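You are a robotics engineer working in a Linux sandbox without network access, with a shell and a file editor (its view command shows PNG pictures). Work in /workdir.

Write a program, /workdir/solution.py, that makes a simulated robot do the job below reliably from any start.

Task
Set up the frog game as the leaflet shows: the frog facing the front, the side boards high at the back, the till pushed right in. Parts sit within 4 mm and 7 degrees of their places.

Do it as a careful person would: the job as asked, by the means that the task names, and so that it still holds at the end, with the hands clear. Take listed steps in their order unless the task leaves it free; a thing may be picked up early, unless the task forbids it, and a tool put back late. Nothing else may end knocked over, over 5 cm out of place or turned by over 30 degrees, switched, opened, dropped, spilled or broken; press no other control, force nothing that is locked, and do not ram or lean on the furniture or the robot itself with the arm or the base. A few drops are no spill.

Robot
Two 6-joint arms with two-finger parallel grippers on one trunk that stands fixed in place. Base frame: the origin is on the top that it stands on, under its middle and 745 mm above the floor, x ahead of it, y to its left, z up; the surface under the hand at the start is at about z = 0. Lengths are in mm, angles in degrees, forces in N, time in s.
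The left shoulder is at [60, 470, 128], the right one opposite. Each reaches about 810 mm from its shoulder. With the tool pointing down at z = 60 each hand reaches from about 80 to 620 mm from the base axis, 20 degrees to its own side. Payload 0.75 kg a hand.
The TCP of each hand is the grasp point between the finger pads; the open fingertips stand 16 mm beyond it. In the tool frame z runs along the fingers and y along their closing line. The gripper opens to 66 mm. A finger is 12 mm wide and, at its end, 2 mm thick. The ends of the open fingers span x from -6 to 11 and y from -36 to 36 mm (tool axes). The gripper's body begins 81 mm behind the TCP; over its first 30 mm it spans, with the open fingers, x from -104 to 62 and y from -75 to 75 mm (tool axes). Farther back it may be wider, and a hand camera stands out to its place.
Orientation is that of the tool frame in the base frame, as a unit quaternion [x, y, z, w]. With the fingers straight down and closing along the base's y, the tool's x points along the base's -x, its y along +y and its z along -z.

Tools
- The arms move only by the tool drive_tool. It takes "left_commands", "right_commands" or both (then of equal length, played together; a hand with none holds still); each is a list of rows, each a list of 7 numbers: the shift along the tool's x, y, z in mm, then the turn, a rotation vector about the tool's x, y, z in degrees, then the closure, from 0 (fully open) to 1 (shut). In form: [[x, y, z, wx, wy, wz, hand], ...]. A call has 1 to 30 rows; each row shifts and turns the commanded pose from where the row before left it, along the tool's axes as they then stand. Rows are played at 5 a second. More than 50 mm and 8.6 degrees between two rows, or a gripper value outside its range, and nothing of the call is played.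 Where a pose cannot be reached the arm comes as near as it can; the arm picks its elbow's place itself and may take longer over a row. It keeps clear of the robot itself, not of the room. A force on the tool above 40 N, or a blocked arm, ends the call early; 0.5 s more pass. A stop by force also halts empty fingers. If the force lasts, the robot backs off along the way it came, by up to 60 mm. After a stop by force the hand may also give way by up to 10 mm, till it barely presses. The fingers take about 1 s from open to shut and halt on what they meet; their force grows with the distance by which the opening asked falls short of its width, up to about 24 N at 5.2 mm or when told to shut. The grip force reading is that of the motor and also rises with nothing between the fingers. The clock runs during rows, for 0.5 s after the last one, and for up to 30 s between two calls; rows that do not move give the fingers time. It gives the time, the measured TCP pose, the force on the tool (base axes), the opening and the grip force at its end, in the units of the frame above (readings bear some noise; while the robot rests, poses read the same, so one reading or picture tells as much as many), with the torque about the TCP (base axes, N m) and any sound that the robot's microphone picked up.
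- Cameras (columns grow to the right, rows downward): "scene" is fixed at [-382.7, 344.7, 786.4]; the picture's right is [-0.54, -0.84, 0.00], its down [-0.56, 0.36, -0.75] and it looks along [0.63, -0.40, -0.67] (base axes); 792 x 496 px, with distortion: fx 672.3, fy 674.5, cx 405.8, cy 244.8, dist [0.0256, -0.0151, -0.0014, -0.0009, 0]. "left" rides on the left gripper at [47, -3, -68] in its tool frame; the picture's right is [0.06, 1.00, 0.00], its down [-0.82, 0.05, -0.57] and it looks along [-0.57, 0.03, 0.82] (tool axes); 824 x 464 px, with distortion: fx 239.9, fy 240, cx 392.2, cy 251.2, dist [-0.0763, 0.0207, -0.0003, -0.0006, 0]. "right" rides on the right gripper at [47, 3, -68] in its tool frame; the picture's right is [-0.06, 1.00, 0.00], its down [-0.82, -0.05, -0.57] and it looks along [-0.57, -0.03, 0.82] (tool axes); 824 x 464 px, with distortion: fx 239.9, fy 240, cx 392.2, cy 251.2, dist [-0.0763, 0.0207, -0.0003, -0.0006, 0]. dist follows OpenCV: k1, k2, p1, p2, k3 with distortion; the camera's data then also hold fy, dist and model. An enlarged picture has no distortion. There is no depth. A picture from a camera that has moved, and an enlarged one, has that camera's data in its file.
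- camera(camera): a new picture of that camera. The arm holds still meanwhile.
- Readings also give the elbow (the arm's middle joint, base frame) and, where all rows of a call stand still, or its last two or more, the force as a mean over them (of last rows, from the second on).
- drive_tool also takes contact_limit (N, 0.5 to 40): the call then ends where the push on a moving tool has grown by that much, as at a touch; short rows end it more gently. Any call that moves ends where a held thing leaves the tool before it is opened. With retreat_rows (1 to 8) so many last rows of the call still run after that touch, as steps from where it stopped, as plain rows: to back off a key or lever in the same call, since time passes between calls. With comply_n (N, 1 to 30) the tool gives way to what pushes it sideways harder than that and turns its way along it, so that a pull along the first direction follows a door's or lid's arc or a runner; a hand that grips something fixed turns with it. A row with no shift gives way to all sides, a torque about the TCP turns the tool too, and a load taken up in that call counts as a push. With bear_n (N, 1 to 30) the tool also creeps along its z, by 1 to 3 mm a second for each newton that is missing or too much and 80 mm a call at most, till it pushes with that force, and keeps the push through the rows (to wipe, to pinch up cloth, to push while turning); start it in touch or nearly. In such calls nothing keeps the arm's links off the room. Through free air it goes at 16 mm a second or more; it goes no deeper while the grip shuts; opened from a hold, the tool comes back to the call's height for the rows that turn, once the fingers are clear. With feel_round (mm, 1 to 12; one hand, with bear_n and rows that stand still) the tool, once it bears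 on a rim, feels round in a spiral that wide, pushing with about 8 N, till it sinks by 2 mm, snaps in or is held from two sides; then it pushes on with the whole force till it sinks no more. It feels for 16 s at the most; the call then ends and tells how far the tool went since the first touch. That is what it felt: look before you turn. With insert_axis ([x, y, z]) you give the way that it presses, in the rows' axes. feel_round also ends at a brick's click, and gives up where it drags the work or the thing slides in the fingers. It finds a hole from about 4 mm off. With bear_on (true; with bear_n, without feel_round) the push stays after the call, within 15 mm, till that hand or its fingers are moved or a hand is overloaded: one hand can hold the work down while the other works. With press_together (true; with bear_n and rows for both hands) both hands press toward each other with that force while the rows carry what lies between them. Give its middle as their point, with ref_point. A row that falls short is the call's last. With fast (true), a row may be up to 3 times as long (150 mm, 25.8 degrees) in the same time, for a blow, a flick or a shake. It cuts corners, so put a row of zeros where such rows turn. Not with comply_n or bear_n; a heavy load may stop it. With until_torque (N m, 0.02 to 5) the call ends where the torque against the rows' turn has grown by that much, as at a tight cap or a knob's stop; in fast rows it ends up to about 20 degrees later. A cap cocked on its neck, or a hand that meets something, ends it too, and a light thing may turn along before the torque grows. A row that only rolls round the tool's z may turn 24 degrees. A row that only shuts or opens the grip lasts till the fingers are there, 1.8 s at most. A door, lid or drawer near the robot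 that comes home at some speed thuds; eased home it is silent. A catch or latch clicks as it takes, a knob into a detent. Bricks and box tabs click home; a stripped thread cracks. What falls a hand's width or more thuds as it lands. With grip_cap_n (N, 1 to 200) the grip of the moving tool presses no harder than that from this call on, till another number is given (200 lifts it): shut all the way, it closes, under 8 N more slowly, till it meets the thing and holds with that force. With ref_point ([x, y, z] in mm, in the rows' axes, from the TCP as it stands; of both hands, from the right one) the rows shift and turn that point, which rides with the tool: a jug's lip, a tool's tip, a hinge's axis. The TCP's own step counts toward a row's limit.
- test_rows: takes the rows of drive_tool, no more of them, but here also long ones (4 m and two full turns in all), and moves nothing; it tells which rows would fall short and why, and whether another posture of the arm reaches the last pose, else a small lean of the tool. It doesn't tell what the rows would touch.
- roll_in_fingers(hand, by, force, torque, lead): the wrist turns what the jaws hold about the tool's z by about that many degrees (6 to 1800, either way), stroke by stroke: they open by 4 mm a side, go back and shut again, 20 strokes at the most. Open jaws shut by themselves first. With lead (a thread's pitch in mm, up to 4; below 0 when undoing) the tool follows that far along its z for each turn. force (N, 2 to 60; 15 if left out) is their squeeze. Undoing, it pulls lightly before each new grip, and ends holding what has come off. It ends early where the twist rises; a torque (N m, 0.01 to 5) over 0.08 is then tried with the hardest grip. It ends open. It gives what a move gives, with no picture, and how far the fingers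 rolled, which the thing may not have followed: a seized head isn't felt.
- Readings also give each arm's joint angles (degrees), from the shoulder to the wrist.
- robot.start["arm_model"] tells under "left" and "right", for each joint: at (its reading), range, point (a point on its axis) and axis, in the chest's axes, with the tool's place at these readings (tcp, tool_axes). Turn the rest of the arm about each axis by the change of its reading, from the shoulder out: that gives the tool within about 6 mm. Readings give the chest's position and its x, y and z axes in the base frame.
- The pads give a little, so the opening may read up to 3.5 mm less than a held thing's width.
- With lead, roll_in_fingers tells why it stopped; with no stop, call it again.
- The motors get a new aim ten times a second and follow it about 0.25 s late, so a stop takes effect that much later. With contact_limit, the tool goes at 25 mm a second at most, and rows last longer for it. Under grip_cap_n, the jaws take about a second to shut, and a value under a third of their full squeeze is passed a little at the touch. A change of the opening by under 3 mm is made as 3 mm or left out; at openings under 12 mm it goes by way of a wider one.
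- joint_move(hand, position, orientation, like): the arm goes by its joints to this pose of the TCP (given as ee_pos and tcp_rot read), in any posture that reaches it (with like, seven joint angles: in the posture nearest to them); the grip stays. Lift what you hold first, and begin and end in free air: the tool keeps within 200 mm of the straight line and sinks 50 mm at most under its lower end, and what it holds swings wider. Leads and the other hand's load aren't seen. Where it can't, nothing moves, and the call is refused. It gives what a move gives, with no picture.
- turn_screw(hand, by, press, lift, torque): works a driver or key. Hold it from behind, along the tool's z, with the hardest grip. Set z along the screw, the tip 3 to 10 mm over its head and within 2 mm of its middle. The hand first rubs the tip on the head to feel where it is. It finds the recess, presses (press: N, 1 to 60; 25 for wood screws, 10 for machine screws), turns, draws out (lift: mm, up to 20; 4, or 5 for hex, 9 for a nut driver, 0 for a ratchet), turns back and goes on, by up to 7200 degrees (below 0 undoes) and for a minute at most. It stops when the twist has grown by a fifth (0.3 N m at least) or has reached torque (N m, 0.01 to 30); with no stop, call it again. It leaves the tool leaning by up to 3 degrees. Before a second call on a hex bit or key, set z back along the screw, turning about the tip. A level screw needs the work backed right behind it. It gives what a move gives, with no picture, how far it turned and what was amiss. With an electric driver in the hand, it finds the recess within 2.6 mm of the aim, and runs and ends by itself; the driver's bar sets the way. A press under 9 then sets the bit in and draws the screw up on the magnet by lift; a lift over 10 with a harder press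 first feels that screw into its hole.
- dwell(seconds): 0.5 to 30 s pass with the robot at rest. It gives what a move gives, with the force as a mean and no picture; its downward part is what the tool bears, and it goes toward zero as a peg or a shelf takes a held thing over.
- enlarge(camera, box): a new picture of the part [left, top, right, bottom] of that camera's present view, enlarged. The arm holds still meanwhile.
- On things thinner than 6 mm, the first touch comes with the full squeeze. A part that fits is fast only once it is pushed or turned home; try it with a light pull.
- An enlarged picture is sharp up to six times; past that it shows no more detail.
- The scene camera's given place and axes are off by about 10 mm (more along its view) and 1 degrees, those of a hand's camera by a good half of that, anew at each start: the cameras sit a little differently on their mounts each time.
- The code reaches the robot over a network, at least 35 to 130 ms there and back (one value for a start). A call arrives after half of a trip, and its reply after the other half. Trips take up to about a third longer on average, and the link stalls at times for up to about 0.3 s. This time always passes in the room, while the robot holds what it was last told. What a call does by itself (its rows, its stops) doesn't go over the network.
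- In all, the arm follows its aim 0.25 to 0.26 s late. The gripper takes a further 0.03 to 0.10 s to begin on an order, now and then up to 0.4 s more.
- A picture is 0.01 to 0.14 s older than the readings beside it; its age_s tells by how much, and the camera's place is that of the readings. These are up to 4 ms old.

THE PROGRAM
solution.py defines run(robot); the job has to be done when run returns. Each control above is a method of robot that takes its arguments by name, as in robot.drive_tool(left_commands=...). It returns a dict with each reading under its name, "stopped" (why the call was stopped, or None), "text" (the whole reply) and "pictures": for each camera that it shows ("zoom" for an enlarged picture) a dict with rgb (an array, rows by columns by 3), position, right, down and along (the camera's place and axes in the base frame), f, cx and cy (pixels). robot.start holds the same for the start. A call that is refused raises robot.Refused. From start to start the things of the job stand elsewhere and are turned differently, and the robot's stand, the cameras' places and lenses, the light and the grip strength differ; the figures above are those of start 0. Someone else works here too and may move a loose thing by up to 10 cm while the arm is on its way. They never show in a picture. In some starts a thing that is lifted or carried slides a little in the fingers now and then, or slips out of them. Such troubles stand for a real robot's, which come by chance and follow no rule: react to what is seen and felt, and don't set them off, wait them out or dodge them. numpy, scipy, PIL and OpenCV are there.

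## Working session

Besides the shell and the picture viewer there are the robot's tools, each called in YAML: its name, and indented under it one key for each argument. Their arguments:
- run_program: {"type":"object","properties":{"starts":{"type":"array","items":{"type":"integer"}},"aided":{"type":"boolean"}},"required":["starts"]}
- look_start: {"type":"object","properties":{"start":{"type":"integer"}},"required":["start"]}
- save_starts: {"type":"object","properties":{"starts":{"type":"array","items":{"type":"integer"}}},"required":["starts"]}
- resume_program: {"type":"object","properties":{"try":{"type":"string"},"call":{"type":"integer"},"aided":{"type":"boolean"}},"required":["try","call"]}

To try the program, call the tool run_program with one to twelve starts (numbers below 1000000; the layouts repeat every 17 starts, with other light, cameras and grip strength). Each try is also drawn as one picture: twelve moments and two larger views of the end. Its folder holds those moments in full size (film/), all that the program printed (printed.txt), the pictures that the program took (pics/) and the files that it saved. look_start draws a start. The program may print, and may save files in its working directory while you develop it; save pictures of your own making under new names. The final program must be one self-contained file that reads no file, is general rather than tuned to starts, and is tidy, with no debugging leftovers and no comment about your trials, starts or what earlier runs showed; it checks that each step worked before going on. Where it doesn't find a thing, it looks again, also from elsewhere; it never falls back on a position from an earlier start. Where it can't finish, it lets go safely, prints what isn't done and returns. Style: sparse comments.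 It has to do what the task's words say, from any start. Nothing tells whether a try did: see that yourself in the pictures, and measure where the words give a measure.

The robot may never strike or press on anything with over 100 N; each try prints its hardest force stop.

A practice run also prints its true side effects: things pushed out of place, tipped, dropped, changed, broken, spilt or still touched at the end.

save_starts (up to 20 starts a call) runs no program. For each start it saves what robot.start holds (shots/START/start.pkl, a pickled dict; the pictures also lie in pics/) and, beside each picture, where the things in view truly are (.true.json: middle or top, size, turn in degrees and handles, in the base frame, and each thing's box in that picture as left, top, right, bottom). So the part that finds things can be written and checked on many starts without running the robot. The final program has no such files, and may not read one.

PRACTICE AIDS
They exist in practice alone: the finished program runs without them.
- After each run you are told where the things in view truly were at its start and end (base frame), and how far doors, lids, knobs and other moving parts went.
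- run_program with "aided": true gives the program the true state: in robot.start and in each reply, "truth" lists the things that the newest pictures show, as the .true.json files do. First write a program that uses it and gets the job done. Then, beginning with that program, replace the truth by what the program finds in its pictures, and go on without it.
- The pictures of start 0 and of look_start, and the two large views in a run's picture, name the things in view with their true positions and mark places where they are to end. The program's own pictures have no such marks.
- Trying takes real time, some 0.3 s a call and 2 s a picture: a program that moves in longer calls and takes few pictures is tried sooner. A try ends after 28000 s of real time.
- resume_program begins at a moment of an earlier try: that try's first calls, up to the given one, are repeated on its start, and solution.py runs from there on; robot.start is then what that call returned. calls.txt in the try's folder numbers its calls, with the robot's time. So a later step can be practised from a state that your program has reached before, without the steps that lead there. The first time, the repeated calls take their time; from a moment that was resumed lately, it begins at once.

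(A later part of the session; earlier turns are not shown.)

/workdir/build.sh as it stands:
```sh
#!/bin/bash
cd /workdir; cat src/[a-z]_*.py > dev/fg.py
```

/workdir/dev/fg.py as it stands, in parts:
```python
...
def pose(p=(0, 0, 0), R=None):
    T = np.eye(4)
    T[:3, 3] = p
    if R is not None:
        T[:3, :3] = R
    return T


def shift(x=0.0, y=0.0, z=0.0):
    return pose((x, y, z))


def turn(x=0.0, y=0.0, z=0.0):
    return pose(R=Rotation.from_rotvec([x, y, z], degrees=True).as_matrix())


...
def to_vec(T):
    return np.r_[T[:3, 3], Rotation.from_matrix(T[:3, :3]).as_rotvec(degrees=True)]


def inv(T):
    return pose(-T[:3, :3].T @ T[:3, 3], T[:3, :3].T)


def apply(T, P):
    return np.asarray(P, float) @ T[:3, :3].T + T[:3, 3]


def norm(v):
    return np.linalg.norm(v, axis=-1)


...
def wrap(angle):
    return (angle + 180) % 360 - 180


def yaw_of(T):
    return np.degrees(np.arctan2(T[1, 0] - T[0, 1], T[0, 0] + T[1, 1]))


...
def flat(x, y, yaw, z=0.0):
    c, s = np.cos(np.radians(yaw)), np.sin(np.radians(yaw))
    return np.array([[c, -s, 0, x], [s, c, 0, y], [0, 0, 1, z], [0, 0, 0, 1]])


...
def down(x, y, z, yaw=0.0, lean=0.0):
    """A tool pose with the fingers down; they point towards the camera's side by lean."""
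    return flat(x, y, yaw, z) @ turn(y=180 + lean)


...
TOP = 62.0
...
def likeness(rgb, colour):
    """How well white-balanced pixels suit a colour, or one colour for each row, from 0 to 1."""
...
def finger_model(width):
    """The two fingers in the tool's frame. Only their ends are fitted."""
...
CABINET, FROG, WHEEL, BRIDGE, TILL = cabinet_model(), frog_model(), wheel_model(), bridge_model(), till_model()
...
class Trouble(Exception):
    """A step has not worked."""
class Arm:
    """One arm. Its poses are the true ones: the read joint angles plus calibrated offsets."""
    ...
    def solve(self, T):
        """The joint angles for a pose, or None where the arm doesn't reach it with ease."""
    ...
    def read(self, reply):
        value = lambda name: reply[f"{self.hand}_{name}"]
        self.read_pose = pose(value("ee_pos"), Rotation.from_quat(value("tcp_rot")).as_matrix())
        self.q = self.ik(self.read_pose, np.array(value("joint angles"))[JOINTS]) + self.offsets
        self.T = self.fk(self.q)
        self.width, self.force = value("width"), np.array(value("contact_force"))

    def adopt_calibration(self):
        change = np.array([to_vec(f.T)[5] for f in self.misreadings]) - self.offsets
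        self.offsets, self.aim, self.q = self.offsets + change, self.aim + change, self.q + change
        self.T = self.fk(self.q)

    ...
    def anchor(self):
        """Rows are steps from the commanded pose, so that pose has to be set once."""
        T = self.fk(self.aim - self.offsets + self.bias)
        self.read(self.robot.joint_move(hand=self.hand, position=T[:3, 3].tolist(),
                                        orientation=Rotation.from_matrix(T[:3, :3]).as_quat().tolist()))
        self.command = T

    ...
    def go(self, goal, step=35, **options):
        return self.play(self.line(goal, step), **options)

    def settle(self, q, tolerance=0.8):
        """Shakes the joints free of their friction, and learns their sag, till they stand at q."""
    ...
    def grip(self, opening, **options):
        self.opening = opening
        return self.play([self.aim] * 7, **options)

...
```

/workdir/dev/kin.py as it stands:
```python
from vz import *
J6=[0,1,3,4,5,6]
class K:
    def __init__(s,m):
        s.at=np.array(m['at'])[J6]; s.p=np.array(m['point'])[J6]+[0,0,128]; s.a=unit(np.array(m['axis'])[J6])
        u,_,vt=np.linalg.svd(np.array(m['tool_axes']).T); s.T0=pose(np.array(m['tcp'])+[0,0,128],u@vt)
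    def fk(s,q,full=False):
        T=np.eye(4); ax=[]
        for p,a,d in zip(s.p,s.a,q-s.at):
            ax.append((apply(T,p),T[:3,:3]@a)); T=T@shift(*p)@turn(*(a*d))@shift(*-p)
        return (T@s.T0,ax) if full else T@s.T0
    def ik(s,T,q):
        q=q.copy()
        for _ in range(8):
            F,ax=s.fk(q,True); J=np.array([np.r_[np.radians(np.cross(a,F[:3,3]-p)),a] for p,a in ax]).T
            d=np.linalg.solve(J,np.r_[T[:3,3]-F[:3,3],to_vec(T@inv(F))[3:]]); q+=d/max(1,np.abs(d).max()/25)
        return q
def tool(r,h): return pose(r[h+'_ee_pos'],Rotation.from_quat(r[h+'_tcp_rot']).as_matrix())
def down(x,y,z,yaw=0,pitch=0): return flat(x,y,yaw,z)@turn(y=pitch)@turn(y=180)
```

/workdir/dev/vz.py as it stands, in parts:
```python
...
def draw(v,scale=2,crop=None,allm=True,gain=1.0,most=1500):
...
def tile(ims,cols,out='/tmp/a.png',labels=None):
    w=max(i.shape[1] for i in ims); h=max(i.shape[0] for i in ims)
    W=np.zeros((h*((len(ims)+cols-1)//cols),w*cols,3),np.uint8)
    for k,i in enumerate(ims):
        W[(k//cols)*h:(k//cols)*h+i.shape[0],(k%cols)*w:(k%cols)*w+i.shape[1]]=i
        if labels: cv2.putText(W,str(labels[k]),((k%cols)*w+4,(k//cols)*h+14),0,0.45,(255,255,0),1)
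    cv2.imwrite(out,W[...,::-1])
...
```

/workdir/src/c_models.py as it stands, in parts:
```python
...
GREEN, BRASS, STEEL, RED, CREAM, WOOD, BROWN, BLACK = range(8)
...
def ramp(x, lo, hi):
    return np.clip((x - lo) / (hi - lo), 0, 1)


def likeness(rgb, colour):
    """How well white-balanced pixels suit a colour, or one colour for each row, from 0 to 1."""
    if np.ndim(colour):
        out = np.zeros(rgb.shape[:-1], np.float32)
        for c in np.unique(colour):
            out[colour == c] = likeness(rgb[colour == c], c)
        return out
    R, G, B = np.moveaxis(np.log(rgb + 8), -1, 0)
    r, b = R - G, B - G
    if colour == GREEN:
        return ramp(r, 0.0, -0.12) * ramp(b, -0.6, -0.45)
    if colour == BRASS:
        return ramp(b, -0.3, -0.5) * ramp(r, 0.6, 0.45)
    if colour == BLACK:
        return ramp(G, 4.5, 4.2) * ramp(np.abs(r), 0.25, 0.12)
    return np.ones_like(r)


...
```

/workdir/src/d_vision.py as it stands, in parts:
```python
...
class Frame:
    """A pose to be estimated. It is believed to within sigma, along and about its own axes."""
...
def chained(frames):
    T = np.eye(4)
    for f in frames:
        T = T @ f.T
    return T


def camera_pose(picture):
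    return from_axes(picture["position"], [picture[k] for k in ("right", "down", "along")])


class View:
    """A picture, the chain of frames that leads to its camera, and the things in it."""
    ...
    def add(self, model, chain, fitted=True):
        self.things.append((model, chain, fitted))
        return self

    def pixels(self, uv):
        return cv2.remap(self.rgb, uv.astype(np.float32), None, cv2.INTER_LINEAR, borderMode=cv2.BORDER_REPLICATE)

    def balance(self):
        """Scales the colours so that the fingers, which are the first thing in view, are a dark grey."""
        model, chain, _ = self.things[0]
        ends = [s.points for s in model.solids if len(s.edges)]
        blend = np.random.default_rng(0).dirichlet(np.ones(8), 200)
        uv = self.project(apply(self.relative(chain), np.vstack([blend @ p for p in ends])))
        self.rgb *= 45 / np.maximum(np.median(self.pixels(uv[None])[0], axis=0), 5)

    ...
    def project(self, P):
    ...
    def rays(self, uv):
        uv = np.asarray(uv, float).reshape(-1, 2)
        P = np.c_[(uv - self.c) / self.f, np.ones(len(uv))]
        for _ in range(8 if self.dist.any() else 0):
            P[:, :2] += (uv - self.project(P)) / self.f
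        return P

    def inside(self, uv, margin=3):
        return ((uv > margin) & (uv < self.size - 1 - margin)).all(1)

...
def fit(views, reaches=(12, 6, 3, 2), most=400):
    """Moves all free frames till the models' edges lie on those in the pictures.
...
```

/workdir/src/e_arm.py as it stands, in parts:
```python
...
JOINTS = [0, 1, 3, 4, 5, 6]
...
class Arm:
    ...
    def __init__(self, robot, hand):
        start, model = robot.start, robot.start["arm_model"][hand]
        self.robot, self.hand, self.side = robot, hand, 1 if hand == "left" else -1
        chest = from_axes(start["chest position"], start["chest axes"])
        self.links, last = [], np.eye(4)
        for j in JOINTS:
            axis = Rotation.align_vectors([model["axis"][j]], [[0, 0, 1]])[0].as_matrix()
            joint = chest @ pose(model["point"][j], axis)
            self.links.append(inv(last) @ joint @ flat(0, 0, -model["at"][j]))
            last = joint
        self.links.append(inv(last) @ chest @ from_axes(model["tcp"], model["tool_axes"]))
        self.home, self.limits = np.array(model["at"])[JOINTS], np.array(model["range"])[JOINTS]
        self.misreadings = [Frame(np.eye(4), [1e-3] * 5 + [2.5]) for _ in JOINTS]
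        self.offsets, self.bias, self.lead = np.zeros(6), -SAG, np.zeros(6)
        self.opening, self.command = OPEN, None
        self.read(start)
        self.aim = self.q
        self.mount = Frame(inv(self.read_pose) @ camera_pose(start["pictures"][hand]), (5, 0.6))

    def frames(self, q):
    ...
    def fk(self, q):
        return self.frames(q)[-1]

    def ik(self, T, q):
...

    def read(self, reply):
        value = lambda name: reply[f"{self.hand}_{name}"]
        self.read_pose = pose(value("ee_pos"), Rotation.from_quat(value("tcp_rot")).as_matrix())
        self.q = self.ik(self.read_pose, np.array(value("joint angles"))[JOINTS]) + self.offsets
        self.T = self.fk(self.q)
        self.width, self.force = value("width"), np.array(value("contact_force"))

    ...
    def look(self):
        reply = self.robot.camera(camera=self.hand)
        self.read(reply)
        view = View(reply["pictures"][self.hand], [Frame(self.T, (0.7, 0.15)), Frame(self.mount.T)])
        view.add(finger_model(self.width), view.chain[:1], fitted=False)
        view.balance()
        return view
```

```bash
cd /workdir; python - <<'E'
s=open('/workdir/src/d_vision.py').read()
s=s.replace("self.rgb *= 45 / np.maximum(np.median(self.pixels(uv[None])[0], axis=0), 5)","""grey = self.pixels(uv[None])[0]
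        self.rgb *= 32 / np.maximum(grey[grey.sum(1) < 2 * np.median(grey.sum(1))].mean(0), 5)""")
s=s.replace('''    def inside(self, uv, margin=3):''','''    def at_height(self, uv, z):
        """Where the rays through these pixels pass the height z."""
        C = chained(self.chain)
        d = self.rays(uv) @ C[:3, :3].T
        return C[:3, 3] + d * ((z - C[2, 3]) / np.minimum(d[:, 2], -0.05))[:, None]

    def silhouettes(self, model, T):
        """The outline in the picture and the colour of each solid, the farthest first."""
        T = inv(chained(self.chain)) @ T
        pieces = sorted(((apply(T, s.points), s.colour) for s in model.solids), key=lambda p: -norm(p[0].mean(0)))
        return [(cv2.convexHull(np.clip(self.project(P), -2000, 3000).astype(np.float32))[:, 0], colour)
                for P, colour in pieces if P[:, 2].max() > 10]

    def inside(self, uv, margin=3):''')
s=s.rstrip()+'''


def paint(canvas, outline, value):
    cv2.fillConvexPoly(canvas, np.round(outline * 16).astype(np.int32), value, shift=4)


def search(view, model, rests=(np.eye(4),), yaws=range(0, 360, 15), allowed=lambda p: True, seeds=6):
    """Poses on the table at which the model's silhouette covers its colours, the best first."""
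    clear = np.ones(view.rgb.shape[:2], np.float32)
    for other, chain, _ in view.things:
        for outline, _ in view.silhouettes(other, chained(chain)):
            paint(clear, outline, 0)
    maps = {c: likeness(view.rgb, c).astype(np.float32) * clear for c in set(model.solid_colours)}
    middle = (model.points.min(0) + model.points.max(0)) / 2
    height = apply(rests[0], middle)[2]
    scale = view.f[0] / (chained(view.chain)[2, 3] - height)
    size = scale * norm(np.ptp(model.points, axis=0))
    heat = cv2.GaussianBlur(maps[model.solid_colours[0]], (0, 0), size / 6)
    peaks = np.argwhere((heat == cv2.dilate(heat, np.ones((int(size / 3) + 1,) * 2))) & (heat > 0.06))
    peaks = sorted(peaks, key=lambda p: -heat[tuple(p)])
    places = [p for p in view.at_height(np.array(peaks)[:, ::-1], height) if allowed(p)] if peaks else []
    shrink = min(1.0, 60 / size)
    maps = {c: cv2.resize(m, None, fx=shrink, fy=shrink, interpolation=cv2.INTER_AREA) for c, m in maps.items()}
    clear = cv2.resize(clear, None, fx=shrink, fy=shrink, interpolation=cv2.INTER_AREA)
    play = int(size * shrink / 4) + 2

    def slide(T):
        pieces = [((outline + 0.5) * shrink - 0.5, c) for outline, c in view.silhouettes(model, T)]
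        if not pieces:
            return -1, T
        corners = np.vstack([outline for outline, _ in pieces])
        corner, span = np.floor(corners.min(0)) - 4, np.ceil(np.ptp(corners, axis=0)).astype(int) + 9
        if span.max() > 400:
            return -1, T
        labels = np.full(span[::-1], 255, np.uint8)
        for outline, c in pieces:
            paint(labels, outline - corner, int(c))
        ring = (cv2.erode(labels, np.ones((7, 7))) < 255) & (labels == 255)
        crop = lambda m: cv2.warpAffine(m, np.c_[np.eye(2), play - corner], tuple(span + 2 * play))
        overlap = lambda m, mask: cv2.matchTemplate(crop(m), mask.astype(np.float32), cv2.TM_CCORR)
        score = sum(overlap(m, 2 * (labels == c) - 1.0 * ring) for c, m in maps.items()) - overlap(clear, labels < 255)
        best = np.array(np.unravel_index(score.argmax(), score.shape))[::-1] - play
        centre = view.project(apply(inv(chained(view.chain)) @ T, [middle]))
        a, b = view.at_height(np.r_[centre, centre + best / shrink], apply(T, middle)[2])
        return score.max() / (labels < 255).sum(), shift(*(b - a)) @ T

    found = []
    for x, y, _ in places[:seeds]:
        poses = [flat(0, 0, yaw) @ rest for rest in rests for yaw in yaws]
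        tries = [slide(shift(*np.subtract((x, y), apply(T, middle)[:2])) @ T) for T in poses]
        found += [slide(T) for _, T in sorted(tries, key=lambda t: -t[0])[:6]]
    return sorted(found, key=lambda t: -t[0])


'''
open('/workdir/src/d_vision.py','w').write(s)
E
cat > src/f_calibrate.py <<'E'
# ---------------------------------------------------------------- calibration

ON_TABLE = (30, 30, 0.4, 0.15, 0.15, 20)


def gaze(target, distance, yaw, lean=0.0, tilt=0.0):
    """The tool pose whose camera has the target in the clear part of its picture."""
    T = flat(0, 0, yaw) @ turn(x=tilt) @ down(0, 0, 0, 0, lean)
    return shift(*(target - apply(T, np.array([47, 0, -68]) + distance * np.array([-0.24, 0, 0.97])))) @ T


def best_fit(views, frame, starts, reaches, most=150):
    """Fits from each start of one frame and keeps the best. Returns the share of edge points met."""
    frames = {f for v in views for f in v.chain + [f for _, chain, _ in v.things for f in chain]}
    before, results = {f: f.T for f in frames}, []
    for T in starts:
        for f in frames:
            f.T = before[f]
        frame.T = T
        met = fit(views, reaches, most).values()
        results.append((sum(share * n for share, n in met) / (sum(n for _, n in met) + 10), {f: f.T for f in frames}))
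    share, poses = max(results, key=lambda r: r[0])
    for f in frames:
        f.T = poses[f]
    return share


def calibrate_mount(arm):
    """Finds where the camera really sits, from the fingers in its picture."""
    view = View(arm.robot.start["pictures"][arm.hand], [arm.mount]).add(finger_model(arm.width), [])
    starts = [shift(*d) @ arm.mount.T for d in np.vstack([np.zeros(3), 8 * np.eye(3), -8 * np.eye(3)])]
    if best_fit([view], arm.mount, starts, (30, 20, 12, 8, 5, 3, 2)) < 0.6:
        raise Trouble(f"the {arm.hand} camera does not show its fingers")


def find_cabinet(arm):
    for target in ((210, 0), (300, 0), (200, 120 * arm.side), (330, 120 * arm.side)):
        arm.go(gaze(np.r_[target, TOP], 290, 0, 10))
        view = arm.look()
        guesses = [T for _, T in search(view, CABINET, seeds=1)]
        cabinet = Frame(np.eye(4), (1e3, 1e3))
        view.add(CABINET, [cabinet])
        if guesses and best_fit([view], cabinet, guesses + [T @ turn(z=180) for T in guesses], (25, 15, 10, 6, 3, 2)) > 0.55:
            return cabinet.T
    raise Trouble("the cabinet was not found")


def calibrate(arms):
    """Finds the joints' offsets from many views of the cabinet. Returns the cabinet's pose."""
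    cabinet, views = None, []
    for arm in arms:
        calibrate_mount(arm)
        arm.anchor()
        park(arm)
    for arm in arms:
        if cabinet is None:
            T = find_cabinet(arm)
            cabinet = Frame(flat(*T[:2, 3], yaw_of(T)), (1e3, 1e3, 0.3, 0.05, 0.05, 1e3))
        own = []
        for distance, yaw, lean, tilt, opening in ((260, 0, 10, 0, 66), (190, 0, 0, 0, 20), (200, 70, -10, 0, 66),
                                                  (250, 90, -35, 0, 10), (200, 20, 30, 20, 66), (210, -80, 10, 0, 40)):
            goal = gaze(apply(cabinet.T, (0, 0, TOP)), distance, -arm.side * yaw, lean, arm.side * tilt)
            if arm.solve(goal) is None:
                continue
            arm.opening = opening
            arm.go(goal)
            arm.grip(opening)
            view = arm.look()
            slack = Frame(np.eye(4), (1e3, 1e3))
            tool = arm.chain() + [slack]
            view.chain, view.things = [Frame(arm.T), slack, Frame(arm.mount.T)], view.things
            view.things = [(view.things[0][0], view.chain[:2], False), (CABINET, [Frame(cabinet.T)], True)]
            starts = [shift(*d) for d in ((0, 0, 0), (20, 0, 0), (-20, 0, 0), (0, 20, 0), (0, -20, 0))]
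            share = best_fit([view], slack, starts, (25, 15, 10, 6, 3, 2))
            log("calib", arm.hand, share, to_vec(slack.T))
            if share > 0.55:
                slack.sigma = np.repeat((0.3, 0.08), 3)
                view.chain = tool + [arm.mount]
                view.things = [(view.things[0][0], tool, True), (CABINET, [cabinet], True)]
                own.append(view)
                log(fit(views + own, (3, 2), 200).get(CABINET))
                for a in arms:
                    a.adopt_calibration()
        if len(own) < 3:
            raise Trouble(f"the {arm.hand} camera could not be calibrated")
        views += own
        park(arm)
    fit(views, (3, 2, 2))
    for arm in arms:
        arm.adopt_calibration()
        log(arm.hand, arm.offsets, to_vec(inv(arm.mount.prior) @ arm.mount.T), arm.mount.spread, [f.spread[5].round(2) for f in arm.misreadings])
    log("slack", np.array([to_vec(v.chain[-2].T) for v in views]).std(0))
    return cabinet.T


def park(arm):
    arm.go(down(230, 340 * arm.side, 240))


E
cat > dev/rec.py <<'E'
"""development recorder: patches fg with logging"""
from vz import *
import fg, time
LOG=[]; SHOTS=[]; MOVES=[]
def log(*a):
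    with open('log.txt','a') as f: print(*[np.round(x,2) if isinstance(x,(float,np.floating)) else x for x in a],file=f)
fg.log=log
_look=fg.Arm.look; _play=fg.Arm.play; TAG=['']
def look(self,*a,**k):
    v=_look(self,*a,**k)
    SHOTS.append(dict(tag=TAG[0],hand=self.hand,q=self.q-self.offsets,T=self.T,mount=self.mount.T,width=self.width,truth=self.robot.last.get('truth'),n=self.robot.n))
    v.n=self.robot.n
    return v
def play(self,path,shake=0.0,**k):
    s=_play(self,path,shake,**k)
    MOVES.append((self.hand,np.any(shake),self.aim.copy(),self.q.copy(),self.bias.copy(),self.lead.copy(),self.force,s))
    if s: log('STOP',self.robot.n,self.hand,s,'|',self.robot.last['text'].split('\nt:')[0][:300])
    return s
fg.Arm.look=look; fg.Arm.play=play
class Spy:
    def __init__(s,r): s._r=r; s.start=r.start; s.Refused=r.Refused; s.n=0; s.last=r.start
    def __getattr__(s,k):
        f=getattr(s._r,k)
        def g(**kw):
            s.n+=1; s.last=f(**kw); return s.last
        return g
def dump(**k): pickle.dump(dict(shots=SHOTS,moves=MOVES,**k),open('data.pkl','wb'))
E
cat > dev/survey.py <<'E'
from rec import *
def run(robot):
    t0=time.time(); robot=Spy(robot)
    R,L=Arm(robot,'right'),Arm(robot,'left'); TAG[0]='calib'
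    C=calibrate([R,L])
    T={}
    for s in [robot.start]+SHOTS:
        for t in s['truth'] or []: T[t['name'],tuple(t['centre'])]=t
    c=[t for t in T.values() if 'cabinet' in t['name']][0]
    print('cab',C[:3,3]-[*c['centre'][:2],0],round(yaw_of(C)-c['yaw'],2),round(time.time()-t0),robot.last['t'])
    TAG[0]='area'; R.opening=0
    for p,yaw in (((290,-330),0),((170,-300),20),((260,-420),-90),((250,-300),90)):
        g=gaze(np.r_[p,0],300,yaw,10)
        if R.solve(g) is None: log('noreach',p); continue
        R.go(g); R.look()
    R.opening=66
    for s in SHOTS:
        for t in s['truth'] or []: T[t['name'],tuple(t['centre'])]=t
    for t in T.values():
        n=t['name']
        if n in ('brass frog','paddle wheel','little bridge','token till'):
            TAG[0]=n; x,y,_=t['centre']; yaw=wrap(t['yaw']+(0 if n=='paddle wheel' else 90))
            lean=-20 if x>350 else 0
            R.go(down(x,y,150,yaw,lean)); R.go(down(x,y,100 if n!='token till' else 130,yaw,lean)); R.settle(R.aim); R.look()
            R.go(down(x,y,150,yaw,lean))
    park(R)
    TAG[0]='rack'; L.opening=0
    for p,yaw in (((290,260),0),((290,260),-90),((250,260),90)):
        g=gaze(np.r_[p,40],300,yaw,10)
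        if L.solve(g) is None: log('noreach',p); continue
        L.go(g); L.look()
    L.opening=24
    for t in T.values():
        if 'board' in t['name'] and 'rest' not in t['name']:
            TAG[0]=t['name']; x,y,_=t['centre']
            g=down(x,y,t['foot_top_z'][1]+60,t['yaw'])
            if L.solve(g) is None: log('noreach',t['name']); continue
            L.go(shift(0,0,30)@g); L.go(g); L.settle(L.aim); L.look(); L.go(shift(0,0,30)@g)
    dump(C=C,truth=list(T.values()),start={k:v for k,v in robot.start.items() if k!='pictures'},offsets={'right':R.offsets,'left':L.offsets},mounts={'right':R.mount.T,'left':L.mount.T})
    print(round(time.time()-t0),robot.last['t'],robot.n)
E
./build.sh; printf "import sys; sys.path.insert(0,'/workdir/dev')\nfrom survey import run\n" > solution.py
cat > /tmp/u2.py <<'E'
import sys; sys.path.insert(0,'/workdir/dev')
from vz import *
import time
class R: pass
r=R(); r.start=pickle.load(open(f'/workdir/shots/1/start.pkl','rb'))
for h in ('left','right'):
    a=Arm(r,h); print(a.q,to_vec(inv(a.T)@a.read_pose))
    for cx,cy in ((180,-78),(241,16)):
      print([None if (q:=a.solve(g:=gaze(np.r_[cx,cy,TOP],distance,-a.side*yaw,lean,a.side*tilt))) is None else (q.round().astype(int).tolist(),int(g[2,3])) for distance, yaw, lean, tilt, opening in ((290,0,10,0,0),(260, 0, 10, 0, 66), (190, 0, 0, 0, 20), (200, 70, -10, 0, 66),(250, 90, -35, 0, 10), (200, 20, 30, 20, 66), (210, -80, 10, 0, 40))])
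d=pickle.load(open('/workdir/runs/006_start1/data.pkl','rb'))
a=Arm(r,'right'); calibrate_mount(a)
ims=[]
for tag,h,p,rr,t in [s for s in d['shots'] if s[1]=='right' and s[0]=='kin'][::2]:
    a.read(rr); v=View(p,[Frame(a.T),Frame(a.mount.T)]); v.add(finger_model(a.width),v.chain[:1],False); v.balance()
    t=time.time(); G=search(v,CABINET,seeds=1); guesses=[T for _,T in G]
    cabinet = Frame(np.eye(4), (1e3, 1e3)); v.add(CABINET,[cabinet])
    s=best_fit([v], cabinet, guesses + [T @ turn(z=180) for T in guesses], (25, 15, 10, 6, 3, 2))
    print(np.array([g[0] for g in G]),s,to_vec(cabinet.T),time.time()-t); ims.append(draw(v,0.6))
tile(ims,3)
E
python /tmp/u2.py
```

```text
[50.61  8.74 77.39 -0.05 94.73 50.24] [-0. -0.  0.  0. -0. -0.]
[None, None, None, ([79, 31, 54, -1, 86, 8], 185), ([70, -1, 105, 16, 45, -29], 197), None, ([75, 33, 48, 4, 90, 156], 196)]
[None, None, ([68, 27, 61, 0, 92, 68], 178), ([68, 14, 80, 0, 76, -2], 185), ([52, -11, 115, 27, 51, -51], 197), None, ([65, 17, 74, 6, 81, 144], 196)]
[52.51 19.63 61.84  0.14 99.36 52.01] [-0.  0.  0.  0. -0. -0.]
[([67, 15, 61, 10, 107, 69], 275), ([66, 14, 69, 9, 101, 68], 246), ([73, 10, 86, 0, 83, 73], 178), ([73, -1, 99, -1, 71, 4], 185), ([54, -28, 130, 25, 52, -47], 197), None, ([69, 1, 96, 5, 75, 148], 196)]
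[None, None, ([69, 35, 47, 0, 98, 69], 178), ([70, 21, 70, 0, 79, -1], 185), ([55, -6, 110, 26, 49, -47], 197), None, ([66, 23, 65, 6, 84, 146], 196)]
[0.27 0.23 0.16 0.15 0.14 0.14] 0.7948717948717948 [227.38  -4.45   3.62  -3.14   1.88 -78.24] 0.6203298568725586
[ 0.01  0.01  0.   -0.06 -0.06 -0.08] 0.35 [232.81 -23.05   4.93   5.02   6.32 100.14] 0.637380838394165
[0.26 0.25 0.16 0.14 0.14 0.1 ] 0.7777777777777778 [228.31  -6.05   3.26  -3.11   1.87 -77.94] 0.6636974811553955
[0.18 0.17 0.16 0.16 0.14 0.09] 0.8433734939759037 [228.58  -5.09   2.97  -2.96   1.67 -78.04] 0.64532470703125
[ 0.08  0.04 -0.02 -0.04 -0.08 -0.21] 0.7101449275362319 [228.52 -11.35  -5.56  -3.41   1.79 -79.47] 0.5823719501495361
[ 0.07  0.02  0.02 -0.03 -0.04 -0.05] 0.25153374233128833 [  8.78  14.96  21.93 -16.84 -54.82  27.82] 0.543055534362793
[0.09 0.08 0.07 0.07 0.06 0.05] 0.4583333333333333 [220.74  48.08  18.3   -5.81  -7.92 100.34] 0.7233712673187256
[0.22 0.18 0.11 0.1  0.06 0.05] 0.8354430379746836 [220.79  -6.17   2.66  -3.22   2.23 -77.66] 0.576587438583374
```

```bash
cd /workdir; cat >> /tmp/u2.py <<'E'
ims2=[]
for tag,h,p,rr,t in [s for s in d['shots'] if s[1]=='right' and s[0]=='kin'][::2][:4]:
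    a.read(rr); v=View(p,[Frame(a.T),Frame(a.mount.T)]); v.add(finger_model(a.width),v.chain[:1],False); v.balance()
    ims2.append(cv2.resize(np.dstack([likeness(v.rgb,c) for c in (BRASS,GREEN,BLACK)]),None,fx=.6,fy=.6).__mul__(255).astype(np.uint8))
tile(ims+ims2,3)
E
python /tmp/u2.py >/dev/null
```

```text
(no output)
```

View /tmp/a.png

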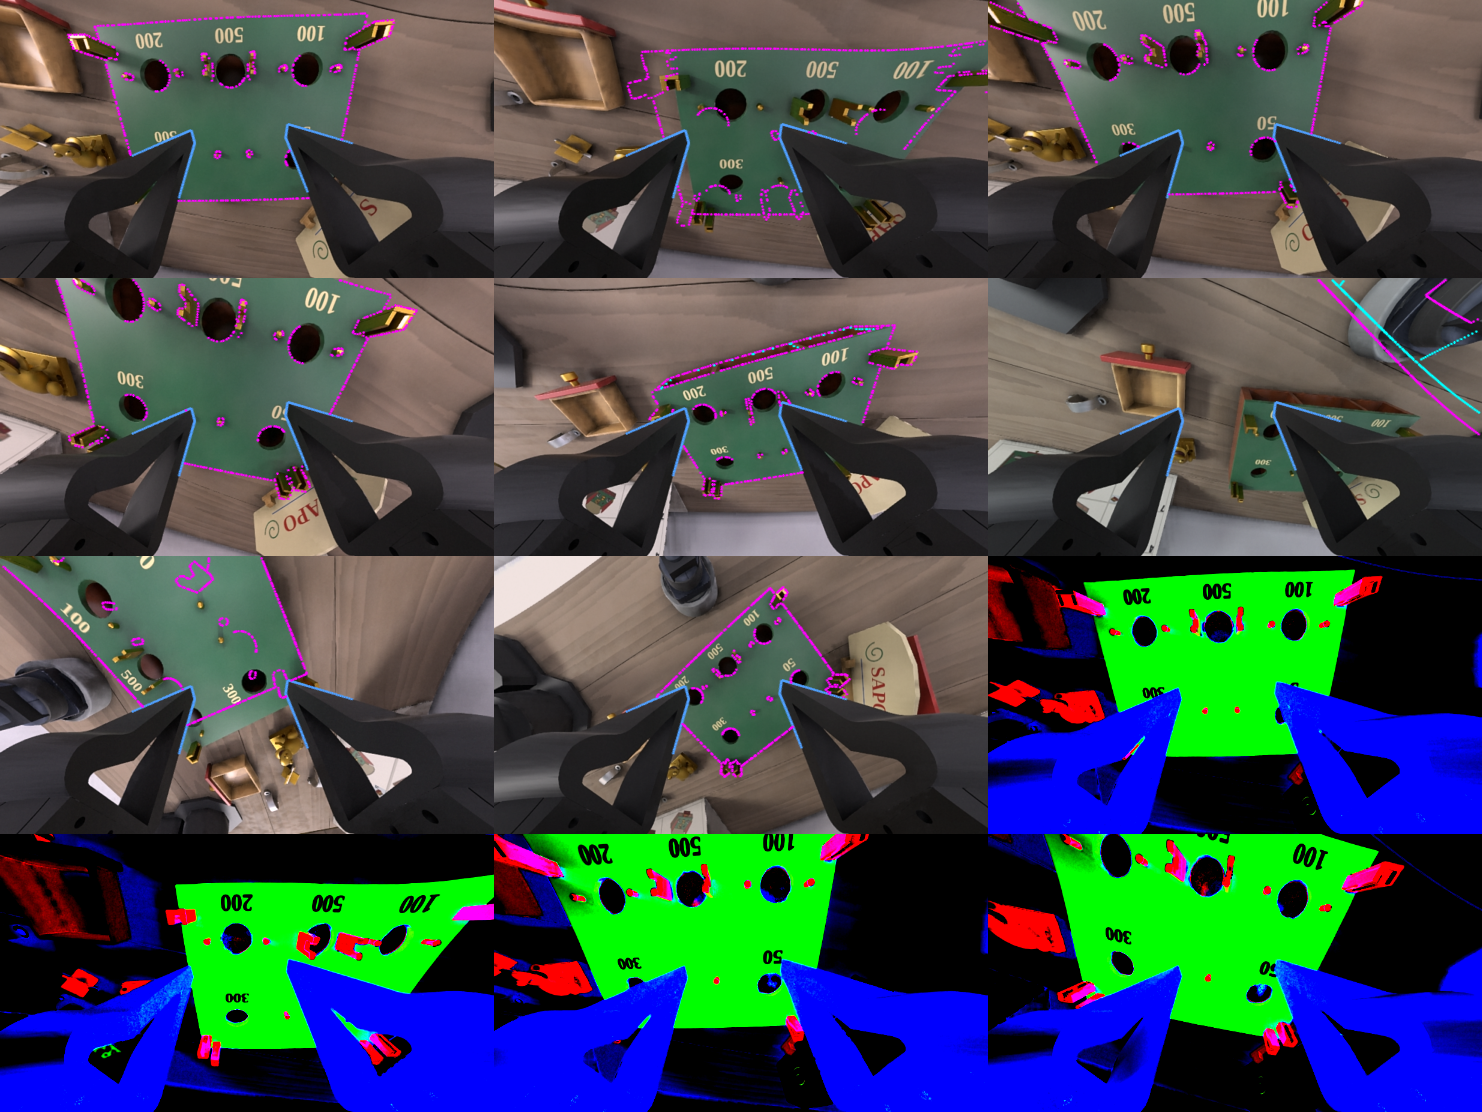

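```bash
cd /workdir; python - <<'E'
s=open('/workdir/src/d_vision.py').read()
a=s.index('    def silhouettes'); b=s.index('    def inside')
s=s[:a]+'''    def silhouettes(self, model, T):
        """The outline in the picture and the colour of each solid, the lowest first."""
        camera, out = inv(chained(self.chain)), []
        for solid in sorted(model.solids, key=lambda s: (s.points @ T[2, :3]).max()):
            P = apply(camera @ T, solid.points)
            if P[:, 2].max() > 10:
                uv = np.clip(self.project(P), -2000, 3000).astype(np.float32)
                out.append((cv2.convexHull(uv)[:, 0], solid.colour))
        return out

'''+s[b:]
s=s.replace('''        score = sum(overlap(m, 2 * (labels == c) - 1.0 * ring) for c, m in maps.items()) - overlap(clear, labels < 255)
''','''        score = sum(2 * overlap(m, labels == c) for c, m in maps.items())
        score -= overlap(clear, labels < 255) + overlap(maps[main], ring)
''')
s=s.replace("heat = cv2.GaussianBlur(maps[model.solid_colours[0]], (0, 0), size / 6)","main = model.solid_colours[0]\n    heat = cv2.GaussianBlur(maps[main], (0, 0), size / 6)")
open('/workdir/src/d_vision.py','w').write(s)

s=open('/workdir/src/c_models.py').read()
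s=s.replace('''    if colour == BLACK:''','''    if colour == BROWN:
        return ramp(r, 0.15, 0.3)
    if colour == BLACK:''')
open('/workdir/src/c_models.py','w').write(s)

s=open('/workdir/src/f_calibrate.py').read()
a=s.index('def gaze'); b=s.index('def best_fit')
s=s[:a]+s[b:]
s=s.replace("        frame.T = T\n        met","        frame.T = frame.prior = T\n        met")
s=s.replace("""        f.T = poses[f]
    return share""","""        f.T = poses[f]
    frame.prior = frame.T
    return share""")
s=s.replace("arm.go(gaze(np.r_[target, TOP], 290, 0, 10))","arm.go(arm.gaze(np.r_[target, TOP], 300, 120, 10))")
s=s.replace("((210, 0), (300, 0), (200, 120 * arm.side), (330, 120 * arm.side))","((210, 0), (280, 40 * arm.side), (180, 120 * arm.side), (330, 150 * arm.side))")
s=s.replace("cabinet = Frame(np.eye(4), (1e3, 1e3))\n        view.add","cabinet = Frame(np.eye(4), (30, 4))\n        view.add")
a=s.index("        for distance, yaw, lean"); b=s.index("            if arm.solve(goal)")
s=s[:a]+'''        for distance, yaw, lean, tilt, opening in ((280, 120, 10, 0, 66), (190, 70, 0, 0, 20), (200, 0, -10, 0, 66),
                                                  (260, -30, -35, 0, 10), (200, -80, 0, 0, 66), (190, 150, -10, 0, 40)):
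            goal = arm.gaze(apply(cabinet.T, (0, 0, TOP)), distance, yaw, lean)
'''+s[b:]
s=s.replace(", lean, tilt, opening in ((280, 120, 10, 0, 66), (190, 70, 0, 0, 20), (200, 0, -10, 0, 66),\n                                                  (260, -30, -35, 0, 10), (200, -80, 0, 0, 66), (190, 150, -10, 0, 40)):",", lean, opening in ((280, 120, 10, 66), (190, 70, 10, 20), (200, 0, -10, 66),\n                                            (260, -30, -35, 10), (200, -80, 0, 66), (190, 150, -10, 40)):")
s=s.replace("slack = Frame(np.eye(4), (1e3, 1e3))","slack = Frame(np.eye(4), (30, 4))")
s=s.replace("slack.sigma = np.repeat((0.3, 0.08), 3)","slack.prior, slack.sigma = np.eye(4), np.repeat((0.3, 0.08), 3)")
s=s.replace("view.chain, view.things = [Frame(arm.T), slack, Frame(arm.mount.T)], view.things","view.chain = [Frame(arm.T), slack, Frame(arm.mount.T)]")
open('/workdir/src/f_calibrate.py','w').write(s)

s=open('/workdir/src/e_arm.py').read()
s=s.replace('''    def read(self, reply):''','''    def bearing(self, p):
        d = np.subtract(p[:2], self.links[0][:2, 3])
        return np.degrees(np.arctan2(d[1], d[0]))

    def gaze(self, target, distance, yaw, lean=0.0):
        """The pose that has the target in the clear part of the picture. At yaw 0 it looks out along the arm."""
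        T = down(0, 0, 0, self.bearing(target) + self.side * yaw, lean)
        return shift(*(target - apply(T, np.array([47, 0, -68]) + distance * np.array([-0.24, 0, 0.97])))) @ T

    def read(self, reply):''')
open('/workdir/src/e_arm.py','w').write(s)
s=open('/workdir/dev/survey.py').read()
s=s.replace("(((290,-330),0),((170,-300),20),((260,-420),-90),((250,-300),90))","(((290,-330),30),((170,-300),60),((260,-420),-80),((330,-280),140))").replace("g=gaze(np.r_[p,0],300,yaw,10)","g=R.gaze(np.r_[p,0],300,yaw,10)")
s=s.replace("(((290,260),0),((290,260),-90),((250,260),90))","(((290,260),40),((290,260),-50),((290,260),130))").replace("g=gaze(np.r_[p,40],300,yaw,10)","g=L.gaze(np.r_[p,40],300,yaw,10)")
open('/workdir/dev/survey.py','w').write(s)
s=open('/tmp/u2.py').read()
a=s.index("      print([None"); b=s.index("d=pickle")
s=s[:a]+"      print([None if (q:=a.solve(g:=a.gaze(np.r_[cx,cy,TOP],distance,yaw,lean))) is None else (q.round().astype(int).tolist(),int(g[2,3])) for distance, yaw, lean, opening in ((300,120,10,0),(280, 120, 10, 66), (190, 70, 10, 20), (200, 0, -10, 66),(260, -30, -35, 10), (200, -80, 0, 66), (190, 150, -10, 40))])\n"+s[b:]
s=s.replace("(1e3, 1e3)","(30,4)")
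open('/tmp/u2.py','w').write(s)
E
./build.sh; python /tmp/u2.py
```

```text
[50.61  8.74 77.39 -0.05 94.73 50.24] [-0. -0.  0.  0. -0. -0.]
[None, None, None, ([78, 31, 54, 0, 85, 0], 185), ([60, 4, 96, 30, 58, -59], 204), None, None]
[([63, 27, 41, 10, 108, 118], 285), ([63, 24, 49, 9, 102, 117], 266), ([62, 33, 53, 9, 99, 65], 176), ([68, 14, 80, 0, 76, 0], 185), ([46, -8, 111, 32, 58, -65], 204), ([68, 27, 59, 0, 94, -80], 188), ([71, 41, 38, -5, 110, 152], 176)]
[52.51 19.63 61.84  0.14 99.36 52.01] [-0.  0.  0.  0. -0. -0.]
[([67, 7, 71, 9, 98, 115], 285), ([67, 6, 76, 9, 94, 114], 266), ([66, 15, 81, 9, 89, 62], 176), ([73, -1, 99, 0, 71, 0], 185), ([44, -22, 123, 34, 63, -71], 204), ([73, 10, 85, 0, 85, -80], 188), ([76, 20, 73, -4, 96, 153], 176)]
[None, None, ([64, 43, 34, 9, 107, 67], 176), ([70, 21, 70, 0, 79, 0], 185), ([49, -3, 105, 31, 58, -62], 204), ([69, 35, 45, 0, 100, -80], 188), None]
[0.51 0.44 0.37 0.36 0.36 0.33] 0.7922077922077922 [227.37  -4.43   3.64  -3.14   1.88 -78.23] 0.6647677421569824
[0.26 0.25 0.23 0.2  0.12 0.11] 0.8589743589743589 [231.48  -3.74  -1.33  -2.96   2.18 -79.67] 0.6831462383270264
[0.45 0.37 0.31 0.27 0.23 0.18] 0.7704918032786885 [228.35  -5.97   3.22  -3.     1.76 -77.85] 0.6890482902526855
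[0.28 0.27 0.26 0.25 0.22 0.22] 0.8333333333333334 [228.59  -5.09   2.97  -2.96   1.65 -78.04] 0.6909191608428955
[0.34 0.3  0.3  0.23 0.2  0.09] 0.7272727272727273 [228.9  -11.21  -5.6   -3.05   1.74 -79.45] 0.5854215621948242
[ 0.16  0.09  0.07  0.03 -0.03 -0.05] 0.8108108108108109 [235.4  -10.1   -9.94  -2.81   2.01 -79.7 ] 0.5603771209716797
[0.12 0.12 0.12 0.11 0.1  0.1 ] 0.78125 [225.56   0.99   2.5   -2.51   2.93 -79.43] 0.7341098785400391
[0.59 0.53 0.45 0.43 0.4  0.39] 0.8375 [220.82  -6.16   2.69  -3.18   2.17 -77.65] 0.577033519744873
```

```bash
cd /workdir; python - <<'E'
s=open('/workdir/src/e_arm.py').read()
a=s.index("        T = down(0, 0, 0, self.bearing(target)"); b=s.index("    def read(self")
s=s[:a]+'''        bearing = self.bearing(target)
        T = down(0, 0, 0, bearing + self.side * yaw, lean)
        T = shift(*(target - apply(T, np.array([47, 0, -68]) + distance * np.array([-0.24, 0, 0.97])))) @ T
        for _ in range(12):
            if self.solve(T) is not None:
                break
            T = shift(*apply(flat(0, 0, bearing), (-15, 0, 0))) @ T
        return T

'''+s[b:]
open('/workdir/src/e_arm.py','w').write(s)
E
./build.sh; python /tmp/u2.py | head -6
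```

```text
[50.61  8.74 77.39 -0.05 94.73 50.24] [-0. -0.  0.  0. -0. -0.]
[([73, 32, 32, 10, 111, 119], 285), ([73, 34, 32, 10, 109, 118], 266), ([72, 42, 37, 9, 106, 67], 176), ([78, 31, 54, 0, 85, 0], 185), ([60, 4, 96, 30, 58, -59], 204), ([78, 40, 37, 0, 103, -80], 188), ([81, 40, 40, -5, 109, 152], 176)]
[([63, 27, 41, 10, 108, 118], 285), ([63, 24, 49, 9, 102, 117], 266), ([62, 33, 53, 9, 99, 65], 176), ([68, 14, 80, 0, 76, 0], 185), ([46, -8, 111, 32, 58, -65], 204), ([68, 27, 59, 0, 94, -80], 188), ([71, 41, 38, -5, 110, 152], 176)]
[52.51 19.63 61.84  0.14 99.36 52.01] [-0.  0.  0.  0. -0. -0.]
[([67, 7, 71, 9, 98, 115], 285), ([67, 6, 76, 9, 94, 114], 266), ([66, 15, 81, 9, 89, 62], 176), ([73, -1, 99, 0, 71, 0], 185), ([44, -22, 123, 34, 63, -71], 204), ([73, 10, 85, 0, 85, -80], 188), ([76, 20, 73, -4, 96, 153], 176)]
[([65, 33, 30, 10, 112, 119], 285), ([64, 29, 41, 9, 105, 118], 266), ([64, 43, 34, 9, 107, 67], 176), ([70, 21, 70, 0, 79, 0], 185), ([49, -3, 105, 31, 58, -62], 204), ([69, 35, 45, 0, 100, -80], 188), ([72, 41, 38, -5, 110, 152], 176)]
```

run_program:
  starts: [1]
  aided: true

```text
start 1: the program crashed; ended at 12 s after 6 calls; force stops 0; side effects: none; picture: runs/013_start1/film.png
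truly, at the start (base frame, mm): frog game cabinet middle [233.0, 6.0, 48.0], turned -76.0 degrees; arched back board middle [345.0, 224.0, 66.0], turned -14.0 degrees; sloping side board middle [365.0, 306.0, 46.0], turned -14.0 degrees; little bridge middle [271.0, -423.0, 19.0], turned -75.0 degrees; sloping side board middle [355.0, 265.0, 46.0], turned -14.0 degrees; little bridge middle [394.0, -361.0, 19.0], turned -111.0 degrees; brass frog middle [334.0, -228.0, 29.0], turned -73.0 degrees; paddle wheel middle [330.0, -331.0, 15.0], turned -22.0 degrees; token till middle [192.0, -299.0, 21.0], turned -82.0 degrees; board rest middle [355.0, 265.0, 12.0], turned -104.0 degrees; game leaflet middle [547.0, -436.0, 133.0], turned -89.0 degrees; brass polish tin middle [565.0, 470.0, 55.0], turned -80.0 degrees
truly, at the end (base frame, mm): frog game cabinet middle [233.0, 6.0, 48.0], turned -76.0 degrees; arched back board middle [345.0, 224.0, 66.0], turned -14.0 degrees; sloping side board middle [365.0, 306.0, 46.0], turned -14.0 degrees; little bridge middle [271.0, -423.0, 19.0], turned -75.0 degrees; sloping side board middle [355.0, 265.0, 46.0], turned -14.0 degrees; little bridge middle [394.0, -361.0, 19.0], turned -111.0 degrees; brass frog middle [334.0, -228.0, 29.0], turned -73.0 degrees; paddle wheel middle [330.0, -331.0, 15.0], turned -22.0 degrees; token till middle [192.0, -299.0, 21.0], turned -82.0 degrees; board rest middle [355.0, 265.0, 12.0], turned -104.0 degrees; brass polish tin middle [565.0, 470.0, 55.0], turned -80.0 degrees
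Traceback (most recent call last):
  File "/workdir/dev/survey.py", line 5, in run
    C=calibrate([R,L])
  File "/workdir/dev/fg.py", line 733, in calibrate
    T = find_cabinet(arm)
  File "/workdir/dev/fg.py", line 715, in find_cabinet
    view = arm.look()
  File "/workdir/dev/rec.py", line 10, in look
    v=_look(self,*a,**k)
  File "/workdir/dev/fg.py", line 675, in look
    self.read(reply)
    ~~~~~~~~~^^^^^^^
  File "/workdir/dev/fg.py", line 597, in read
    self.read_pose = pose(value("ee_pos"), Rotation.from_quat(value("tcp_rot")).as_matrix())
                          ~~~~~^^^^^^^^^^
  File "/workdir/dev/fg.py", line 596, in <lambda>
    value = lambda name: reply[f"{self.hand}_{name}"]
                         ~~~~~^^^^^^^^^^^^^^^^^^^^^^^
KeyError: 'right_ee_pos'
```

```bash
cd /workdir; python - <<'E'
s=open('/workdir/src/e_arm.py').read()
s=s.replace('''        self.read_pose = pose(value("ee_pos"), Rotation.from_quat(value("tcp_rot")).as_matrix())
        self.q = self.ik(self.read_pose, np.array(value("joint angles"))[JOINTS]) + self.offsets
        self.T = self.fk(self.q)
        self.width, self.force = value("width"), np.array(value("contact_force"))
''','''        self.q = np.array(value("joint angles"))[JOINTS] + self.offsets
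        self.width, self.force = value("width"), np.array(value("contact_force"))
        self.locate(pose(value("ee_pos"), Rotation.from_quat(value("tcp_rot")).as_matrix()))

    def locate(self, read_pose):
        self.read_pose = read_pose
        self.q = self.ik(read_pose, self.q - self.offsets) + self.offsets
        self.T = self.fk(self.q)
''')
s=s.replace('''        self.mount = Frame(inv(self.read_pose) @ camera_pose(start["pictures"][hand]), (5, 0.6))
''','''        self.given_mount = inv(self.read_pose) @ camera_pose(start["pictures"][hand])
        self.mount = Frame(self.given_mount, (5, 0.6))
''')
s=s.replace('''        reply = self.robot.camera(camera=self.hand)
        self.read(reply)
        view = View(reply["pictures"][self.hand], [''','''        picture = self.robot.camera(camera=self.hand)["pictures"][self.hand]
        self.locate(camera_pose(picture) @ inv(self.given_mount))
        view = View(picture, [''')
open('/workdir/src/e_arm.py','w').write(s)
E
./build.sh
```

```text
(no output)
```

run_program:
  starts: [1]
  aided: true

```text
start 1: the program ran to its end; ended at 262 s after 110 calls; force stops 0; side effects: none; picture: runs/014_start1/film.png
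truly, at the start (base frame, mm): frog game cabinet middle [233.0, 6.0, 48.0], turned -76.0 degrees; arched back board middle [345.0, 224.0, 66.0], turned -14.0 degrees; sloping side board middle [365.0, 306.0, 46.0], turned -14.0 degrees; little bridge middle [271.0, -423.0, 19.0], turned -75.0 degrees; sloping side board middle [355.0, 265.0, 46.0], turned -14.0 degrees; little bridge middle [394.0, -361.0, 19.0], turned -111.0 degrees; brass frog middle [334.0, -228.0, 29.0], turned -73.0 degrees; paddle wheel middle [330.0, -331.0, 15.0], turned -22.0 degrees; token till middle [192.0, -299.0, 21.0], turned -82.0 degrees; board rest middle [355.0, 265.0, 12.0], turned -104.0 degrees; game leaflet middle [547.0, -436.0, 133.0], turned -89.0 degrees; brass polish tin middle [565.0, 470.0, 55.0], turned -80.0 degrees
truly, at the end (base frame, mm): frog game cabinet middle [233.0, 6.0, 48.0], turned -76.0 degrees; arched back board middle [345.0, 224.0, 66.0], turned -14.0 degrees; sloping side board middle [365.0, 306.0, 46.0], turned -14.0 degrees; little bridge middle [271.0, -423.0, 19.0], turned -75.0 degrees; sloping side board middle [355.0, 265.0, 46.0], turned -14.0 degrees; little bridge middle [394.0, -361.0, 19.0], turned -111.0 degrees; brass frog middle [334.0, -228.0, 29.0], turned -73.0 degrees; paddle wheel middle [330.0, -331.0, 15.0], turned -22.0 degrees; token till middle [192.0, -299.0, 21.0], turned -82.0 degrees; board rest middle [355.0, 265.0, 12.0], turned -104.0 degrees; brass polish tin middle [565.0, 470.0, 55.0], turned -80.0 degrees; game leaflet middle [547.0, -436.0, 133.0], turned -89.0 degrees
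cab [ 3.24 -1.13  0.02] 0.01 75 110.2
160 262.3 110
```

```bash
cd /workdir; cat runs/014*/log.txt
```

```text
calib right 0.83 [  5.85 -14.48   1.07  -2.69  -1.61  -0.94]
(np.float64(0.9152542372881356), 59)
calib right 0.81 [ 2.   -0.53  0.21 -0.13 -0.28 -0.02]
(np.float64(0.9292035398230089), 113)
calib right 0.78 [ 1.6  -0.29 -0.29  0.04 -0.34  0.18]
(np.float64(0.9468085106382979), 188)
calib right 0.85 [ 0.53 -0.52 -0.45 -0.09 -0.32 -0.05]
(np.float64(0.9477911646586346), 249)
calib right 0.79 [ 1.69 -0.84  0.12 -0.22 -0.44 -0.03]
(np.float64(0.9452887537993921), 329)
calib right 0.84 [ 1.27  1.05  0.22  0.32 -0.18 -0.09]
(np.float64(0.9567567567567568), 370)
calib left 0.85 [ -3.7  -10.65  -5.76  -0.48   2.64   3.39]
(np.float64(0.9431818181818182), 440)
calib left 0.7 [ 0.19  0.5   0.52  0.42  0.47 -0.  ]
(np.float64(0.930327868852459), 488)
calib left 0.8 [ 1.61  1.35  0.71  0.62 -0.09 -0.02]
(np.float64(0.931899641577061), 558)
calib left 0.81 [ 1.04  0.57 -0.15  0.31  0.09  0.06]
(np.float64(0.9261637239165329), 623)
calib left 0.83 [ 1.79  0.26 -0.19  0.13 -0.43 -0.04]
(np.float64(0.9357249626307922), 669)
calib left 0.77 [ 0.81 -0.97 -0.46 -0.36 -0.11 -0.01]
(np.float64(0.932157394843962), 737)
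right [ 1.13 -0.29  0.48 -2.76 -2.27 -1.98] [ 0.02  0.17 -0.28  0.01 -0.01  0.  ] [0.13 0.08 0.12 0.05 0.07 0.04] [np.float64(0.11), np.float64(0.11), np.float64(0.17), np.float64(0.09), np.float64(0.11), np.float64(0.22)]
left [-1.14 -0.42  0.06  2.72 -0.23 -2.33] [ 0.38  0.13 -0.09  0.04 -0.25 -0.03] [0.11 0.07 0.1  0.05 0.06 0.04] [np.float64(0.11), np.float64(0.11), np.float64(0.17), np.float64(0.08), np.float64(0.11), np.float64(0.23)]
slack [0.16 0.08 0.13 0.02 0.03 0.02]
```

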